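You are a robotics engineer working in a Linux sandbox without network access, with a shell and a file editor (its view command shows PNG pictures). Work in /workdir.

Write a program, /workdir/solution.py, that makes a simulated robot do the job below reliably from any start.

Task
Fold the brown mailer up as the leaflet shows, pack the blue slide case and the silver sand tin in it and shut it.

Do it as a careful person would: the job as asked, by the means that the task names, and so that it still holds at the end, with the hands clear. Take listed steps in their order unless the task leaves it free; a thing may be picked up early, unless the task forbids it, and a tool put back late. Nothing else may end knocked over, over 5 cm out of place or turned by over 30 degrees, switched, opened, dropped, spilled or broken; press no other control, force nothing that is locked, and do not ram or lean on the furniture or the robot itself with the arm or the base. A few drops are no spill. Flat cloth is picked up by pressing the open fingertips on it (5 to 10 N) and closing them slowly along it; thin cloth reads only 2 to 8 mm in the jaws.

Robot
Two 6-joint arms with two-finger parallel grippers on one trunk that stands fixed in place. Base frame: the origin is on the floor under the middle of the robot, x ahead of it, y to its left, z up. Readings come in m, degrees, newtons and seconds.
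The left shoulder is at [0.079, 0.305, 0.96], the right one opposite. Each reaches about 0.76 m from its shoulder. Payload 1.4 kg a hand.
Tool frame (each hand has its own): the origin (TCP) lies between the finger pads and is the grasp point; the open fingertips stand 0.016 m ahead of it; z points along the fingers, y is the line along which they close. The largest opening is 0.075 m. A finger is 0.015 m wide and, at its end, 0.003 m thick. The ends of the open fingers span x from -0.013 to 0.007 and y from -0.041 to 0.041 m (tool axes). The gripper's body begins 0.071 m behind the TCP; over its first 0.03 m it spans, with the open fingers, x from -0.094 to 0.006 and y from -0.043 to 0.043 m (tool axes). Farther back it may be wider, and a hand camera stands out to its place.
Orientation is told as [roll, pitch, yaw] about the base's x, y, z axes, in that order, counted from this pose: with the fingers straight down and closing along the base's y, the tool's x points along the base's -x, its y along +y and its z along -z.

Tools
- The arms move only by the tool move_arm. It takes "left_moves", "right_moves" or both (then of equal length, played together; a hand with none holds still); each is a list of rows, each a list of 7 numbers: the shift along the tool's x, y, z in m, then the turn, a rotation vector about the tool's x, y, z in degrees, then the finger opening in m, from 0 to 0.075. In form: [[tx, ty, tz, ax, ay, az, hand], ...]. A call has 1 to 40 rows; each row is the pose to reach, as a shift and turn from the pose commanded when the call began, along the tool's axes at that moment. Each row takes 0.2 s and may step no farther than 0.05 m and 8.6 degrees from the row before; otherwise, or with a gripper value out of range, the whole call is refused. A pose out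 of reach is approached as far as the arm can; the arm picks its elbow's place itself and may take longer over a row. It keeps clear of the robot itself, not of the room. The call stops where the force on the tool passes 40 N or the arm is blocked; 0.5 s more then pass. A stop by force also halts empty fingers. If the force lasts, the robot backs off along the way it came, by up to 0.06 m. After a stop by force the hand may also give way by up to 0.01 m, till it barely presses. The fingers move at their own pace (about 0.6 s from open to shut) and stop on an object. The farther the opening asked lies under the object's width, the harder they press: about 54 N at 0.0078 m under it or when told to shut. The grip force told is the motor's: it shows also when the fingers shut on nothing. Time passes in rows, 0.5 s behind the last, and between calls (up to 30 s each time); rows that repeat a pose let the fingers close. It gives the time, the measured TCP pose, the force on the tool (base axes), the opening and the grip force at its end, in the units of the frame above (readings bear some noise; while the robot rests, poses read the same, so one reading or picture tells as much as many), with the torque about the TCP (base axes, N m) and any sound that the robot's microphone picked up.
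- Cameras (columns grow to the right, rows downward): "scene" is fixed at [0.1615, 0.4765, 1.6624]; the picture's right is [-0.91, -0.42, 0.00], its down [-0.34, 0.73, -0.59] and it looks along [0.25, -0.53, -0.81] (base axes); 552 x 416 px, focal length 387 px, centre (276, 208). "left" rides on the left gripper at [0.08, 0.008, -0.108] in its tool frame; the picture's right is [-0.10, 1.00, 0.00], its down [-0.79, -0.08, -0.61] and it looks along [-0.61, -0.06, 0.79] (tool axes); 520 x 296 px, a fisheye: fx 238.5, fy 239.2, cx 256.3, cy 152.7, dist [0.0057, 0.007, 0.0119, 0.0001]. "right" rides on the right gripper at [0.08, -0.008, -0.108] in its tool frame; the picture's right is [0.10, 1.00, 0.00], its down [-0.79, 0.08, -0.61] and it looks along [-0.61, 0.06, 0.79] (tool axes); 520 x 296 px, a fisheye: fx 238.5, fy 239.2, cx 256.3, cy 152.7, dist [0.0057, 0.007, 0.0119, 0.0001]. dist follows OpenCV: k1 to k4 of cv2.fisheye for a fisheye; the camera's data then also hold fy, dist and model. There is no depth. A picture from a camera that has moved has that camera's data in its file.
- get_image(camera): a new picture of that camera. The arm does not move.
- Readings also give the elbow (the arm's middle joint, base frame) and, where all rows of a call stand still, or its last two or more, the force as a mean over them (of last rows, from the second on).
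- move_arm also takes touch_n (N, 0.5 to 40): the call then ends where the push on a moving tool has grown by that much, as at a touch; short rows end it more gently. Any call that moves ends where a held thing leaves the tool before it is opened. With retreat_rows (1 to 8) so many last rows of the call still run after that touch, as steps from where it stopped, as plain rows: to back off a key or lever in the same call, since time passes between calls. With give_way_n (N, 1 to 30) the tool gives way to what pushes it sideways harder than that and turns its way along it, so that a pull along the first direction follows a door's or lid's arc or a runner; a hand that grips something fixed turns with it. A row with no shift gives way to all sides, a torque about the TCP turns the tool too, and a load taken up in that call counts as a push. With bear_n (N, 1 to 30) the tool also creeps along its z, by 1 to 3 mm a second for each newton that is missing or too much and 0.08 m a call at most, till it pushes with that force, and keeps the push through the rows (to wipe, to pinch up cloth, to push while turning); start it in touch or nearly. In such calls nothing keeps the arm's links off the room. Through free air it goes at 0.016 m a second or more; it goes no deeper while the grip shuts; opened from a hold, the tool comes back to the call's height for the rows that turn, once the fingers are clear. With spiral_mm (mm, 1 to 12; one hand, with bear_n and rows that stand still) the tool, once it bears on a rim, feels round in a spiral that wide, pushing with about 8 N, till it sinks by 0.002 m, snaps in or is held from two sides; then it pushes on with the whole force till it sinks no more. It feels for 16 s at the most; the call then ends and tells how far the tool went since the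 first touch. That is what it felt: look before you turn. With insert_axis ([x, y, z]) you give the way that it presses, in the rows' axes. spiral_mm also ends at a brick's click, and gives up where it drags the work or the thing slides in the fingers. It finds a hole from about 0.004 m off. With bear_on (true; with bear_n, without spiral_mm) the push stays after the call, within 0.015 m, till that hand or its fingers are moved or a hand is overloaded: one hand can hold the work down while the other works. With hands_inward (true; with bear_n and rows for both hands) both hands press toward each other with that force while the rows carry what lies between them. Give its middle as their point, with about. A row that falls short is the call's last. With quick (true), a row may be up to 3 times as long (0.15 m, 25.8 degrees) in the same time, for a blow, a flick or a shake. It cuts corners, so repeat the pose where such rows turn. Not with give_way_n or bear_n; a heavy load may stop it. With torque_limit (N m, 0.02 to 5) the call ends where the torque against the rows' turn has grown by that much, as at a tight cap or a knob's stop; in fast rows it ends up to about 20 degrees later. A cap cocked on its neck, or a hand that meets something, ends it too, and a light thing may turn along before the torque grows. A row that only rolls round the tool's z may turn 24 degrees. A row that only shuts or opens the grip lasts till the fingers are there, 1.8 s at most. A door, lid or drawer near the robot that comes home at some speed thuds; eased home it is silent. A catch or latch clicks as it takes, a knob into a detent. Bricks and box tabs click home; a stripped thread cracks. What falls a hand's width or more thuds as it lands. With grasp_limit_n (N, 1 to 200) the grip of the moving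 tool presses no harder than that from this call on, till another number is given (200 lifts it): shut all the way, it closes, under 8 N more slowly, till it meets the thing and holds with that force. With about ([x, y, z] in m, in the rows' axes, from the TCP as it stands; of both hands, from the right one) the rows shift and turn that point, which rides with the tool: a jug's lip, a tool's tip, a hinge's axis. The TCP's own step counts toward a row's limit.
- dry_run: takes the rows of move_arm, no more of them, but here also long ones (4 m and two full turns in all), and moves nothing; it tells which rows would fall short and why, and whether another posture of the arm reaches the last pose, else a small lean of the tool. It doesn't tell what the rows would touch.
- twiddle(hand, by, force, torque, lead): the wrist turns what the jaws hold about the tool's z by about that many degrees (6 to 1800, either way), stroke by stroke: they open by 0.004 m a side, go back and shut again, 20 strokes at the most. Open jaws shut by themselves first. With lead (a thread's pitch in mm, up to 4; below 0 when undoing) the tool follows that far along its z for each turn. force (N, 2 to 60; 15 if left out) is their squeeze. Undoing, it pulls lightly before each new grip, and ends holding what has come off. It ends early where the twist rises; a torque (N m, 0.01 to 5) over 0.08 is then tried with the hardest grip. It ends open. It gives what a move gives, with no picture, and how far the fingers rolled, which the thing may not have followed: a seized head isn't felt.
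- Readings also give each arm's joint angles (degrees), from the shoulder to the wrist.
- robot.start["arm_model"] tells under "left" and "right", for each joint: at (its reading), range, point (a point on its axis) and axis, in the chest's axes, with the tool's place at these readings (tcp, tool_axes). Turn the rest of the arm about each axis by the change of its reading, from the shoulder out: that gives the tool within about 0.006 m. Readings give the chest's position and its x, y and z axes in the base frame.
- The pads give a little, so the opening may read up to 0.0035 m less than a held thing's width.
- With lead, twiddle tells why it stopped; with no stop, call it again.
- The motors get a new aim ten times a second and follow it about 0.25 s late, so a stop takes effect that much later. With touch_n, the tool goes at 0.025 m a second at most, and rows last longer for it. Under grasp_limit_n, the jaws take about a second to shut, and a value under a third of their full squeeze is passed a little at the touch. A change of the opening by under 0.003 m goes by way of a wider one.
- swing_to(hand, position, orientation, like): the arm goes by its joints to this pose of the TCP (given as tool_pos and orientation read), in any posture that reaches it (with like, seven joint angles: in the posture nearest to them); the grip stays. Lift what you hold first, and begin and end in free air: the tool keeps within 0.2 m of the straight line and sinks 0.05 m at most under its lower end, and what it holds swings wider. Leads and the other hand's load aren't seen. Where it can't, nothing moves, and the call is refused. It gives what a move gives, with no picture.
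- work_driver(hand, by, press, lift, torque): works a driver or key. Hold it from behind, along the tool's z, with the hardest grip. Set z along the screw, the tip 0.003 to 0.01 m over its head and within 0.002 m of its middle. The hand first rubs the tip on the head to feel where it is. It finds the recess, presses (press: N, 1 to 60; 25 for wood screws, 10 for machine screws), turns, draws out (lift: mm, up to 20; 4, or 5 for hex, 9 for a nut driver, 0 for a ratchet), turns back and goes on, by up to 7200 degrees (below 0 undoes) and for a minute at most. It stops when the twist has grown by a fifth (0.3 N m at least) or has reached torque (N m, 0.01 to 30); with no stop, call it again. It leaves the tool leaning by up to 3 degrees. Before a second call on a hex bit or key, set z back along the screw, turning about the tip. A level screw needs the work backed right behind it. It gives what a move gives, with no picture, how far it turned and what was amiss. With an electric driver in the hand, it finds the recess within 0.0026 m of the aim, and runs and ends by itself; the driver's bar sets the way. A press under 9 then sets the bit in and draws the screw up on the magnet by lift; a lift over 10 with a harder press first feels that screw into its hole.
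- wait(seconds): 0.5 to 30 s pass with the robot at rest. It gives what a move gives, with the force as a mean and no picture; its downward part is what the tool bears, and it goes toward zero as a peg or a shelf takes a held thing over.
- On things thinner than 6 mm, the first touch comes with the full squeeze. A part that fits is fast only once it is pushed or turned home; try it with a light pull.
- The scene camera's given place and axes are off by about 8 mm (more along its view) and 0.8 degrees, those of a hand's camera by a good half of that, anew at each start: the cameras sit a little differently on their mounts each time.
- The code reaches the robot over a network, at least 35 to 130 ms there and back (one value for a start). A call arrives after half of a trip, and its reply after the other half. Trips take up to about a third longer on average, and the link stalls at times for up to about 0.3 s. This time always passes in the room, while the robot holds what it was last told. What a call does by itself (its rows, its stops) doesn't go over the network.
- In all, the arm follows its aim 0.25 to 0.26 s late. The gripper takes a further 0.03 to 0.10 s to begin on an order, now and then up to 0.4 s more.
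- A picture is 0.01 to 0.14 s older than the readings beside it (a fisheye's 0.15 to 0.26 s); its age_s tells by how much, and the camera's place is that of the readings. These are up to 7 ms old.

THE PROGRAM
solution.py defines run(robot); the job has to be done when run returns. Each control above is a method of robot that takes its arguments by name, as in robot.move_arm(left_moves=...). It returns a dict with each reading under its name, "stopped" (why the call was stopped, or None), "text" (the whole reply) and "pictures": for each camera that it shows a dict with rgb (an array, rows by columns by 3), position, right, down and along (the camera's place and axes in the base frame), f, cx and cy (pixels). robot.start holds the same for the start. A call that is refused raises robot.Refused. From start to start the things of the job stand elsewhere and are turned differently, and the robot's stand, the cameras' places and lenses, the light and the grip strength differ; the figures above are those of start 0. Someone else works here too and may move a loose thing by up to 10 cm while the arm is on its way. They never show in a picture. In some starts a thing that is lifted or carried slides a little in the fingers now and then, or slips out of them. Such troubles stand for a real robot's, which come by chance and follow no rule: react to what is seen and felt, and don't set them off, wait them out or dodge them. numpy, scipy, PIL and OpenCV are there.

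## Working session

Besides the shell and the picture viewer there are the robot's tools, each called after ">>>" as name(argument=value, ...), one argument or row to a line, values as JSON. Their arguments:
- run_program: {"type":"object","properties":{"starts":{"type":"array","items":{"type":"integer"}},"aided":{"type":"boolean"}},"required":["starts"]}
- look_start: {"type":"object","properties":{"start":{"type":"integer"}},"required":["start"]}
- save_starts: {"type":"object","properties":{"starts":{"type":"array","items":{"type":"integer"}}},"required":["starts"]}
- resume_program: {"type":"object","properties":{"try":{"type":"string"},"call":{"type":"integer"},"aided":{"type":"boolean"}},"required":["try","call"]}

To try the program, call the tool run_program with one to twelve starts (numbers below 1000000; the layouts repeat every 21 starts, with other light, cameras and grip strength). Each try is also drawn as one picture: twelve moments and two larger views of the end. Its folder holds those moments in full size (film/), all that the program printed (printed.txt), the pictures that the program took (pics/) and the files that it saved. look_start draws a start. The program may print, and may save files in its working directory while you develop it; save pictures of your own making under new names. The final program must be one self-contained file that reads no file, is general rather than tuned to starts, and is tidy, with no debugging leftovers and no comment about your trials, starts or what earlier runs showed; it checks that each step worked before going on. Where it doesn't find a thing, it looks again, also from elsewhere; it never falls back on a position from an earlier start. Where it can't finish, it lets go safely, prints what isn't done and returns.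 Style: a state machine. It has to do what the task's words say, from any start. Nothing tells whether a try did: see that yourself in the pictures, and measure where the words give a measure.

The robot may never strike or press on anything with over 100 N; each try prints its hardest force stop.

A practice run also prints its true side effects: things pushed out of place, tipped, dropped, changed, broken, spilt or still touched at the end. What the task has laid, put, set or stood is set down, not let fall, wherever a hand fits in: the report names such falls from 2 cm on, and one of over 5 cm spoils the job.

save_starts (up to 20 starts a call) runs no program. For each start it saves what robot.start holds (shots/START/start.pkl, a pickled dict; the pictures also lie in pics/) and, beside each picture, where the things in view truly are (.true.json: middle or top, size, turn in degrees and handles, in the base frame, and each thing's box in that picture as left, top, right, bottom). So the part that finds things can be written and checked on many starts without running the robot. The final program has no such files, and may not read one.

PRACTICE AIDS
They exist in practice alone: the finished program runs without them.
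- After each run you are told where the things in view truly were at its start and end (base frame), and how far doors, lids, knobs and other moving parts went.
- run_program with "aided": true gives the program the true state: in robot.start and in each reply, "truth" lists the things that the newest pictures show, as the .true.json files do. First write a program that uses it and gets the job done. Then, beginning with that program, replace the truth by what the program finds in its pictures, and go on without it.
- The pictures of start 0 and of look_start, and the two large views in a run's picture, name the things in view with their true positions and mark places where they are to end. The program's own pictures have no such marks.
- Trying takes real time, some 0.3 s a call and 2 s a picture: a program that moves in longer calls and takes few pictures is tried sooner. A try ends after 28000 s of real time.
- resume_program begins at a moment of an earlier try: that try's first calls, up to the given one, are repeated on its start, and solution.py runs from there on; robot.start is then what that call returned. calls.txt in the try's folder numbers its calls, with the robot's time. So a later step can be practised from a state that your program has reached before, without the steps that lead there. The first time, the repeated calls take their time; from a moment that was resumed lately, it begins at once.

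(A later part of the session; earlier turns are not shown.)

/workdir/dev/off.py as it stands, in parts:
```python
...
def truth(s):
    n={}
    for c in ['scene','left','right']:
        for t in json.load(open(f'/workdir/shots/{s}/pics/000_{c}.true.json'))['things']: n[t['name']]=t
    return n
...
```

View /workdir/pics/a.png

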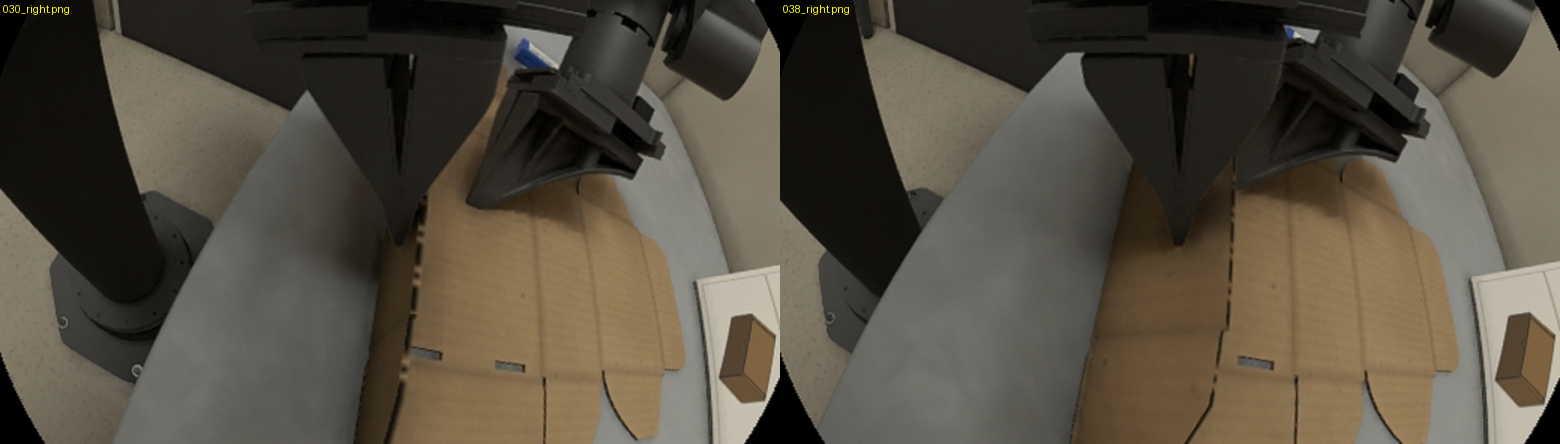

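```bash
cd /workdir; ls . dev runs shots; wc -l dev/*.py; cat dev/lib0.py dev/kin.py
```

```text
.:
dev
geom.py
pics
runs
shots
solution.py
start0

dev:
aid.py
avg.npy
cam.py
e1.py
e2.py
e3.py
e4.py
kin.py
lib0.py
off.py
sheet.py

runs:
002_start1
003_start14
004_start14
005_start13
006_start14
007_start14
008_start14
009_start14
010_start14
011_start14
012_start14
013_start14

shots:
0
1
10
11
12
13
14
15
16
17
18
19
2
3
4
5
6
7
8
9
   15 dev/aid.py
   26 dev/cam.py
   10 dev/e1.py
   27 dev/e2.py
   30 dev/e3.py
   48 dev/e4.py
   50 dev/kin.py
   73 dev/lib0.py
   23 dev/off.py
   17 dev/sheet.py
  319 total
import numpy as np, cv2, pickle, json
from scipy.spatial.transform import Rotation as Rot, Slerp
np.set_printoptions(precision=4, suppress=True, linewidth=160)
R0 = np.diag([-1.0, 1.0, -1.0])
def rpy(r, p, y):
    return Rot.from_euler('xyz', [r, p, y], degrees=True).as_matrix() @ R0
def to_rpy(R):
    return Rot.from_matrix(R @ R0).as_euler('xyz', degrees=True)
def rotv(axis, deg):
    a = np.asarray(axis, float)
    return Rot.from_rotvec(a / np.linalg.norm(a) * np.radians(deg)).as_matrix()
def frame(z, x=None, y=None):
    z = np.asarray(z, float); z = z / np.linalg.norm(z)
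    if x is not None:
        x = np.asarray(x, float); x = x - z * (x @ z); x /= np.linalg.norm(x); y = np.cross(z, x)
    else:
        y = np.asarray(y, float); y = y - z * (y @ z); y /= np.linalg.norm(y); x = np.cross(y, z)
    return np.column_stack([x, y, z])
class Bot:
    def __init__(s, robot):
        s.r = robot; s.last = robot.start; s.cmd = {}; s.grip = {}
        for h in ('left', 'right'):
            s.cmd[h] = s.pose(h); s.grip[h] = min(0.075, max(0.0, s.last[h + '_grip_width']))
        s.n = 0; s.log = []
    def pose(s, h):
        return np.array(s.last[h + '_tool_pos']), rpy(*s.last[h + '_orientation'])
    def interp(s, h, way, step, dstep):
        out = []; p0, Ra = s.cmd[h]; g0 = s.grip[h]
        for w in way:
            p = p0 if w[0] is None else np.asarray(w[0], float)
            R = Ra if len(w) < 2 or w[1] is None else w[1]
            g = g0 if len(w) < 3 or w[2] is None else w[2]
            rv = Rot.from_matrix(Ra.T @ R).as_rotvec()
            n = max(1, int(np.ceil(max(np.linalg.norm(p - p0) / step, np.degrees(np.linalg.norm(rv)) / dstep) - 1e-6)))
            for i in range(1, n + 1):
                out.append((p0 + (p - p0) * i / n, Ra @ Rot.from_rotvec(rv * i / n).as_matrix(), g))
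            p0, Ra, g0 = p, R, g
        return out
    def go(s, left=None, right=None, step=0.04, dstep=8.0, hold=0, **kw):
        seq = {h: s.interp(h, w, step, dstep) for h, w in (('left', left), ('right', right)) if w is not None}
        n = max(len(v) for v in seq.values()) + hold
        for v in seq.values():
            v += [v[-1]] * (n - len(v))
        for i in range(0, n, 40):
            args = {}
            for h, v in seq.items():
                p0, Ra = s.cmd[h]
                args[h + '_moves'] = [[*map(float, Ra.T @ (p - p0)), *map(float, np.degrees(Rot.from_matrix(Ra.T @ R).as_rotvec())), float(g)] for p, R, g in v[i:i + 40]]
            s.last = s.r.move_arm(**args, **kw); s.n += 1
            for h, v in seq.items():
                p, R, g = v[i:i + 40][-1]; s.cmd[h] = (p, R); s.grip[h] = g
            s.log.append(({k: v for k, v in s.last.items() if k not in ('pictures', 'text')}, dict(s.cmd)))
            short = [k + ': ' + str(v) for k, v in s.last.items() if 'out of reach' in k]
            if s.last['stopped'] or short:
                print('STOPPED', (s.last['stopped'] or '')[:70], short); s.stoptext = s.last['text']
                for h in seq: s.cmd[h] = s.pose(h)
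                break
        return s.last
    def show(s, tag='', hands=('left', 'right')):
        for h in hands:
            p, R = s.pose(h)
            print(tag, h[0], 'pos', p, 'rpy', s.last[h + '_orientation'], 'err', np.round((p - s.cmd[h][0]) * 1000, 1), np.round(np.degrees(Rot.from_matrix(R @ s.cmd[h][1].T).as_rotvec()), 1), 'F', s.last[h + '_force'], 'w', s.last[h + '_grip_width'])
    def pic(s, cam):
        r = s.r.get_image(camera=cam); s.n += 1; s.lastpic = r
        return r['pictures'][cam]
    def save(s):
        pickle.dump(s.log, open('log.pkl', 'wb'))
    def servo(s, h, p, R, g=None, n=3, tol=0.0015, axes=(1, 1, 1), cap=0.03, **kw):
        for i in range(n):
            pm, Rm = s.pose(h); e = (p - pm) * np.array(axes)
            if np.linalg.norm(e) < tol: break
            c = s.cmd[h][0] + e; d = c - p; c = p + d * min(1, cap / max(np.linalg.norm(d), 1e-9))
            s.go(**{h: [(c, R, g)]}, step=0.008, **kw)
LIM = np.array([[-148, 173], [-88, 118], [2, 175], [-88, 88], [2, 178], [-118, 118]], float)
MIR = np.diag([1.0, -1.0, 1.0])
WRIST = np.array([-0.044, 0, -0.1663])
def ik(h, p, R):
    """joint angles (deg) or None, margin (deg)"""
    if h == 'left':
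        p, R = MIR @ p, MIR @ R @ MIR
    w = p + R @ WRIST - [0.06, -0.3, 0.96]
    q1 = np.arctan2(w[1], w[0]); e = np.array([np.cos(q1), np.sin(q1), 0]); n = np.array([-e[1], e[0], 0])
    z = R[:, 2]
    q5 = np.arcsin(np.clip(-z @ n, -1, 1)); a = np.arctan2(z @ e, z[2])
    if a < 0: a += 2 * np.pi
    r = w @ e - 0.02 - 0.074 * np.sin(a); hgt = w[2] - 0.074 * np.cos(a)
    d = np.hypot(r, hgt); c = (d * d - 0.264 ** 2 - 0.2522 ** 2) / (2 * 0.264 * 0.2522)
    if abs(c) > 1: return None, -(d - 0.5162) * 1000
    b = np.arccos(c)
    q2 = np.arctan2(r, hgt) - np.arctan2(0.2522 * np.sin(b), 0.264 + 0.2522 * np.cos(b))
    q3 = b + np.radians(13.75); q4 = a - q2 - q3
    x0 = np.cos(a) * e - np.sin(a) * np.array([0, 0, 1.0])
    q6 = np.arctan2(np.cross(x0, R[:, 0]) @ z, x0 @ R[:, 0])
    q = np.degrees([q1, q2, q3, q4, q5 + np.pi / 2, q6])
    return q, min(np.min(q - LIM[:, 0]), np.min(LIM[:, 1] - q), np.degrees(b))
def fk(h, q, full=False):
    q1, q2, q3, q4, q5, q6 = np.radians(q)
    e = np.array([np.cos(q1), np.sin(q1), 0]); up = np.array([0, 0, 1.0])
    d = lambda a: np.sin(a) * e + np.cos(a) * up
    S = np.array([0.06, -0.3, 0.96]) + 0.02 * e; E = S + 0.264 * d(q2); J = E + 0.2522 * d(q2 + q3 - np.radians(13.75))
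    a = q2 + q3 + q4; W = J + 0.074 * d(a); x0 = d(a + np.pi / 2)
    z = Rot.from_rotvec(x0 * (q5 - np.pi / 2)).apply(d(a)); x = Rot.from_rotvec(z * q6).apply(x0)
    R = np.column_stack([x, np.cross(z, x), z]); p = W - R @ WRIST
    pts = np.array([S, E, J, W])
    if h == 'left': p, R, pts = MIR @ p, MIR @ R @ MIR, pts @ MIR
    return (p, R, pts) if full else (p, R)
def jac(h, q):
    p, R = fk(h, q); J = np.zeros((6, 6))
    for i in range(6):
        d = np.array(q, float); d[i] += 0.01
        p2, R2 = fk(h, d); J[:3, i] = p2 - p; J[3:, i] = Rot.from_matrix(R2 @ R.T).as_rotvec()
    return J / np.radians(0.01)
STIFF = np.array([180.0, 220.0, 180.0, 11.0, 10.5, 11.0])
def loaded(h, p, R, F, at):
    """command that leaves the tool at (p, R) while its point `at` pushes with F"""
    q, _ = ik(h, p, R); F = np.asarray(F, float)
    return fk(h, q + np.degrees(jac(h, q).T @ np.r_[F, np.cross(R @ at, F)] / STIFF))
def felt(b, h, at):
    """force that the tool's point `at` exerts, from the joints' lag"""
    p, R = b.pose(h); q, _ = ik(h, p, R); qc, _ = ik(h, *b.cmd[h]); J = jac(h, q)
    A = (J[:3] + np.cross(J[3:].T, R @ at).T).T
    w = np.array([1, 1, 1, 8, 8, 8.0])
    return np.linalg.lstsq(A * w[:, None], STIFF * np.radians(qc - q) * w, rcond=None)[0]
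```

```bash
cd /workdir; cat dev/cam.py dev/aid.py dev/off.py dev/sheet.py dev/e4.py; cat shots/0/pics/*scene*.true.json | head -100
```

```text
def cam_axes(c):
    A = np.array([c['right'], c['down'], c['along']], float)
    u, _, vt = np.linalg.svd(A)
    return u @ vt
def lens(c, X):
    if c.get('model') == 'fisheye':
        r = np.hypot(X[..., 0], X[..., 1]) + 1e-12; t = np.arctan2(r, X[..., 2]); k = c['dist']; t2 = t * t
        s = t * (1 + t2 * (k[0] + t2 * (k[1] + t2 * (k[2] + t2 * k[3])))) / r
        return np.stack([c['cx'] + c['f'] * s * X[..., 0], c['cy'] + c['fy'] * s * X[..., 1]], -1)
    z = np.maximum(X[..., 2], 1e-3)
    return np.stack([c['cx'] + c['f'] * X[..., 0] / z, c['cy'] + c['f'] * X[..., 1] / z], -1)
def project(c, P):
    return lens(c, (np.asarray(P, float) - c['position']) @ cam_axes(c).T)
def rays(c, uv):
    uv = np.asarray(uv, float)
    x = (uv[..., 0] - c['cx']) / c['f']; y = (uv[..., 1] - c['cy']) / c.get('fy', c['f'])
    if c.get('model') == 'fisheye':
        td = np.hypot(x, y) + 1e-12; t = td.copy(); k = c['dist']
        for _ in range(8):
            t2 = t * t; t = td / (1 + t2 * (k[0] + t2 * (k[1] + t2 * (k[2] + t2 * k[3]))))
        d = np.stack([np.sin(t) * x / td, np.sin(t) * y / td, np.cos(t)], -1)
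    else:
        d = np.stack([x, y, np.ones_like(x)], -1); d /= np.linalg.norm(d, axis=-1, keepdims=True)
    return d @ cam_axes(c)
def on_plane(c, uv, z):
    d = rays(c, uv); return c['position'] + d * ((z - c['position'][2]) / d[..., 2])[..., None]
SHORT = {'front wall': 'F', 'back wall': 'B', 'lid': 'Lid', 'tuck flap': 'Tk', 'left lid wing': 'lW', 'right lid wing': 'rW',
         'left front ear': 'lFe', 'right front ear': 'rFe', 'left back ear': 'lBe', 'right back ear': 'rBe',
         'left outer wall': 'lO', 'left wall top': 'lT', 'left inner wall': 'lI', 'right outer wall': 'rO', 'right wall top': 'rT', 'right inner wall': 'rI'}
def tr(reply):
    return {t['name']: t for t in reply.get('truth', [])}
def angles(reply, only=None):
    T = tr(reply); m = T.get('brown mailer')
    s = '' if m is None else 'M%s y%.0f t%s ' % (m['centre'], m['yaw'], m['tilt'])
    return s + ' '.join('%s=%.0f' % (v, T['brown mailer ' + k]['now']) for k, v in SHORT.items() if 'brown mailer ' + k in T and abs(T['brown mailer ' + k]['now']) >= 0.5)
def true_frame(reply):
    m = tr(reply)['brown mailer']
    return np.array([*m['centre'][:2], 0.74]), rotv([0, 0, 1], m['yaw'])
def line(b, h, tag=''):
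    p, R = b.pose(h)
    print(tag, h[0], 'p', np.round(p * 1000, 1), 'e', np.round((p - b.cmd[h][0]) * 1000, 1), 'F', b.last[h + '_force'], 'w %.1f' % (b.last[h + '_grip_width'] * 1000), '|', angles(b.last))
import os
_d=os.path.dirname(os.path.abspath(__file__))
for _f in ('lib0.py','kin.py','cam.py'): exec(open(os.path.join(_d,_f)).read())
from PIL import Image, ImageDraw
def loadpic(f):
    f=f.replace('.png',''); c=json.load(open(f+'.json')); c={k:(np.array(v) if isinstance(v,list) else v) for k,v in c.items()}
    c['rgb']=np.array(Image.open(f+'.png').convert('RGB')); return c
def truth(s):
    n={}
    for c in ['scene','left','right']:
        for t in json.load(open(f'/workdir/shots/{s}/pics/000_{c}.true.json'))['things']: n[t['name']]=t
    return n
def ortho(c,o,ex,ey,xr,yr,res):
    xs=np.arange(xr[0],xr[1],res); ys=np.arange(yr[1],yr[0],-res); X,Y=np.meshgrid(xs,ys)
    uv=project(c,np.asarray(o)+X[...,None]*np.asarray(ex)+Y[...,None]*np.asarray(ey)).astype(np.float32)
    return cv2.remap(c['rgb'],uv[...,0],uv[...,1],cv2.INTER_CUBIC)
def grid(im,xr,yr,res,step,col=(0,255,0)):
    im=im.copy(); ov=im.copy()
    for x in np.arange(np.ceil(xr[0]/step)*step,xr[1],step):
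        u=int(round((x-xr[0])/res)); cv2.line(ov,(u,0),(u,im.shape[0]),col,1); cv2.putText(im,str(int(round(x*1000))),(u+2,12),0,0.4,(255,255,0))
    for y in np.arange(np.ceil(yr[0]/step)*step,yr[1],step):
        v=int(round((yr[1]-y)/res)); cv2.line(ov,(0,v),(im.shape[1],v),col,1); cv2.putText(im,str(int(round(y*1000))),(2,v-2),0,0.4,(255,255,0))
    return cv2.addWeighted(im,0.75,ov,0.25,0)
#!/usr/bin/env python3
"""sheet.py out cols scale files...   (right/left pictures are turned by 180 deg with -r)"""
import sys
from PIL import Image, ImageDraw
a=sys.argv[1:]; rot='-r' in a; a=[x for x in a if x!='-r']
out,cols,sc=a[0],int(a[1]),float(a[2]); fs=a[3:]
ims=[]
for f in fs:
    im=Image.open(f).convert('RGB')
    if rot and ('right' in f or 'left' in f): im=im.rotate(180)
    im=im.resize((int(im.width*sc),int(im.height*sc)),Image.LANCZOS); ImageDraw.Draw(im).text((3,3),f.split('/')[-1],fill=(255,255,0)); ims.append(im)
w=max(i.width for i in ims); rows=[ims[i:i+cols] for i in range(0,len(ims),cols)]
H=sum(max(i.height for i in r) for r in rows); W=Image.new('RGB',(w*min(cols,len(ims)),H)); y=0
for r in rows:
    for k,i in enumerate(r): W.paste(i,(k*w,y))
    y+=max(i.height for i in r)
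W.save(out)
def tilt_dir(M, d, tilt, xdir):
    d = np.array([d[0], d[1], 0.0]); t = np.radians(tilt)
    return M @ frame(d * np.sin(t) - np.array([0, 0, np.cos(t)]), x=xdir)
def run(robot):
    b = Bot(robot)
    o, M = true_frame(robot.start)
    W = lambda x, y, z: o + M @ np.array([x, y, z]) / 1000
    Rl = tilt_dir(M, [1, 0], 40, [0, -1, 0])
    tipc = np.array([0.001, 0, 0.016])
    b.go(left=[(W(-10, -5, 120) - Rl @ tipc, Rl, 0.0), (W(-10, -5, 15) - Rl @ tipc, Rl, 0.0)])
    b.go(left=[(W(-10, -5, -2) - Rl @ tipc, Rl, 0.0)], step=0.005); print(felt(b, 'left', tipc))
    p = b.pose('left')[0]; b.go(left=[loaded('left', p, Rl, [0, 0, -14], tipc)], step=0.01)
    def P(y, z, F=(0, 0), g=None):
        return (*loaded('right', W(40, y, z) - Rr @ tip, Rr, M @ [0, F[0], F[1]], tip), G if g is None else g)
    now = lambda: (M.T @ (b.pose('right')[0] + b.pose('right')[1] @ tip - o) * 1000).round(1)
    say = lambda t: print(t, now(), (M.T @ felt(b, 'right', tip)).round(1), angles(b.last)[30:])
    for tilt, G, pre in ((0, 0.0, 5), (0, 0.02, 5), (10, 0.075, 4)):
        print('---', tilt, G, pre)
        o, M = true_frame(b.last)
        Rr = tilt_dir(M, [0, 1], tilt, [1, 0, 0]); tip = np.array([0.001, G / 2 if G > 0.05 else -G / 2 - 0.002, 0.016])
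        b.go(right=[P(-126, 70), P(-126, 12)], hold=1)
        for z in (6, 3, 0, -3, -6, -9):
            b.go(right=[P(-126, z)], step=0.004)
            if now()[2] - z > 2.0: break
        z0 = now()[2]; say('touch')
        b.go(right=[P(-126, z0, (0, -1))], step=0.004)
        b.go(right=[P(-116, z0, (1, -1)), P(-116, z0, (pre, -1))], step=0.004); say('push'); y0 = now()[1]
        b.go(right=[P(y0, z0, (pre, 0))], step=0.004); say('unload'); y0 = now()[1]
        for a in (2, 5, 8, 12, 18, 25, 35, 50, 65):
            t = np.radians(a); u = np.array([-np.cos(t), np.sin(t)]); v = np.array([np.sin(t), np.cos(t)])
            b.go(right=[P(y0 + 63 + 63 * u[0], z0 + 63 * u[1], -pre * u + v * min(2.0, a / 10))], step=0.004); say('a%d' % a)
            if a > 4 and tr(b.last)['brown mailer front wall']['now'] < a / 3: break
        b.go(right=[P(-120, 70)], step=0.01); say('off')
        if tr(b.last)['brown mailer front wall']['now'] > 15: break
    else: return
    g = 0.0; Rr = tilt_dir(M, [0, 1], 25, [1, 0, 0]); tip = np.array([0.001, -0.002, 0.016])
    b.go(right=[P(-135, 60, g=0.0), P(-135, 12, g=0.0)], step=0.02); say('low')
    def arc(a, f=2.5):
        t = np.radians(a); u = np.array([-np.cos(t), np.sin(t)]); v = np.array([np.sin(t), np.cos(t)]); c = np.array([y0 + 63, z0 + 1]) + 45 * u - 1.5 * v
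        return P(c[0], c[1], f * v, g=0.0)
    a0 = 20
    for a1, hold in ((90, 0), (110, 0), (125, 0), (125, 10), (125, 0)):
        b.go(right=[arc(a, 0 if a == a0 else 2.5) for a in range(a0, a1 + 1, 5)], step=0.01); say('to%d' % a1)
        if hold: b.last = robot.wait(seconds=hold); say('held')
        b.pic('right')
        b.go(right=[arc(a, 0) for a in range(a1, a1 - 61, -10)], step=0.02); say('released'); a0 = a1 - 60
    b.last = robot.wait(seconds=20); say('later'); b.pic('scene')
    b.save()
{"time_s": 0.0, "things": [{"name": "brown mailer", "centre": [0.432, -0.198, 0.741], "size": [0.176, 0.108, 0.003], "yaw": -131.0, "tilt": 0, "foot_top_z": [0.74, 0.743], "box": [256, 171, 324, 215]}, {"name": "blue slide case", "centre": [0.522, 0.141, 0.749], "size": [0.081, 0.037, 0.019], "yaw": 14.0, "tilt": 0, "foot_top_z": [0.74, 0.759], "box": [186, 260, 221, 281]}, {"name": "brown mailer inside", "top": [0.435, -0.2, 0.743], "size": [0.132, 0.081], "yaw": -131.0}, {"name": "silver sand tin", "centre": [0.467, -0.516, 0.749], "size": [0.054, 0.054, 0.018], "yaw": -34.0, "tilt": 0, "foot_top_z": [0.74, 0.758], "box": [311, 115, 327, 129]}, {"name": "brown mailer right inner wall", "centre": [0.307, -0.34, 0.741], "handles": [[0.292, -0.358, 0.741]], "moves": "turns", "axis": [-0.75, 0.66, 0.0], "pivot": [0.328, -0.317, 0.741], "now": 0.0, "shut_open": [90.0, 0.0], "box": [329, 160, 361, 189]}, {"name": "brown mailer right wall top", "centre": [0.33, -0.314, 0.741], "moves": "turns", "axis": [-0.75, 0.66, 0.0], "pivot": [0.332, -0.312, 0.741], "now": 0.0, "shut_open": [90.0, 0.0], "box": [327, 165, 344, 189]}, {"name": "brown mailer right outer wall", "centre": [0.353, -0.288, 0.741], "moves": "turns", "axis": [-0.75, 0.66, 0.0], "pivot": [0.374, -0.264, 0.741], "now":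 -0.0, "shut_open": [90.0, 0.0], "box": [309, 165, 343, 196]}, {"name": "brown mailer right back ear", "centre": [0.423, -0.335, 0.741], "handles": [[0.409, -0.346, 0.741]], "moves": "turns", "axis": [-0.75, 0.66, 0.0], "pivot": [0.441, -0.318, 0.741], "now": 0.0, "shut_open": [90.0, 0.0], "box": [299, 156, 320, 171]}, {"name": "brown mailer right front ear", "centre": [0.297, -0.224, 0.741], "handles": [[0.288, -0.24, 0.741]], "moves": "turns", "axis": [-0.75, 0.66, 0.0], "pivot": [0.311, -0.205, 0.741], "now": -0.0, "shut_open": [90.0, 0.0], "box": [324, 193, 345, 212]}]}
```

```bash
cd /workdir; ls start0/pics runs/013_start14 runs/013_start14/pics; python3 dev/sheet.py pics/a.png 2 1.5 start0/pics/000_scene.png start0/pics/000_left.png start0/pics/000_right.png; python3 - <<'E'
exec(open('/workdir/dev/off.py').read().replace('__file__','"/workdir/dev/off.py"'))
import pickle
for s in range(20):
    t=truth(s); m=t['brown mailer']
    print(s, m['centre'][:2], m['yaw'], 'case', t.get('blue slide case',{}).get('centre'), t.get('blue slide case',{}).get('yaw'), 'tin', t.get('silver sand tin',{}).get('centre'), [k for k in t if 'mailer' not in k and k not in('blue slide case','silver sand tin')])
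E
```

```text
runs/013_start14:
calls.txt
film
film.png
log.pkl
pics
printed.txt
solution.py

runs/013_start14/pics:
000_left.json
000_left.png
000_right.json
000_right.png
000_scene.json
000_scene.png
030_right.json
030_right.png
034_right.json
034_right.png
038_right.json
038_right.png
044_right.json
044_right.png
048_right.json
048_right.png
052_scene.json
052_scene.png

start0/pics:
000_left.json
000_left.png
000_right.json
000_right.png
000_scene.json
000_scene.png
0 [0.432, -0.198] -131.0 case [0.522, 0.141, 0.749] 14.0 tin [0.467, -0.516, 0.749] []
1 [0.365, 0.031] 136.0 case [0.492, 0.424, 0.749] 76.0 tin [0.287, -0.224, 0.749] []
2 [0.392, -0.035] -120.0 case [0.324, 0.267, 0.749] 93.0 tin [0.563, -0.414, 0.749] []
3 [0.31, -0.11] -145.0 case [0.287, 0.149, 0.749] 76.0 tin [0.27, -0.341, 0.749] []
4 [0.443, -0.036] -56.0 case [0.455, 0.247, 0.749] -36.0 tin [0.408, -0.438, 0.749] []
5 [0.413, -0.179] -22.0 case [0.596, 0.204, 0.749] -36.0 tin [0.311, -0.363, 0.749] []
6 [0.461, 0.053] 172.0 case [0.496, 0.336, 0.749] 46.0 tin [0.424, -0.367, 0.749] []
7 [0.545, 0.044] 104.0 case [0.374, 0.221, 0.749] -115.0 tin [0.523, -0.263, 0.749] []
8 [0.459, 0.057] -83.0 case [0.689, 0.284, 0.749] 109.0 tin [0.735, -0.081, 0.749] []
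9 [0.444, -0.044] 66.0 case [0.322, 0.365, 0.749] -61.0 tin [0.454, -0.308, 0.749] []
10 [0.354, -0.154] -75.0 case [0.545, 0.114, 0.749] -104.0 tin [0.569, -0.321, 0.749] []
11 [0.429, -0.02] 38.0 case [0.523, 0.198, 0.749] 64.0 tin [0.467, -0.368, 0.749] []
12 [0.379, 0.081] 147.0 case [0.349, 0.341, 0.749] -100.0 tin [0.364, -0.244, 0.749] []
13 [0.376, -0.113] -78.0 case [0.445, 0.155, 0.749] -163.0 tin [0.474, -0.366, 0.749] []
14 [0.417, -0.004] -84.0 case [0.497, 0.274, 0.749] 174.0 tin [0.624, -0.222, 0.749] []
15 [0.476, -0.042] -110.0 case [0.642, 0.194, 0.749] -19.0 tin [0.537, -0.364, 0.749] []
16 [0.475, 0.058] 19.0 case [0.45, 0.419, 0.749] -145.0 tin [0.429, -0.179, 0.749] []
17 [0.326, -0.114] -89.0 case [0.473, 0.083, 0.749] -24.0 tin [0.276, -0.43, 0.749] []
18 [0.365, -0.127] -127.0 case [0.459, 0.169, 0.749] -173.0 tin [0.38, -0.357, 0.749] []
19 [0.312, 0.047] -58.0 case [0.512, 0.353, 0.749] 113.0 tin [0.43, -0.261, 0.749] []
```

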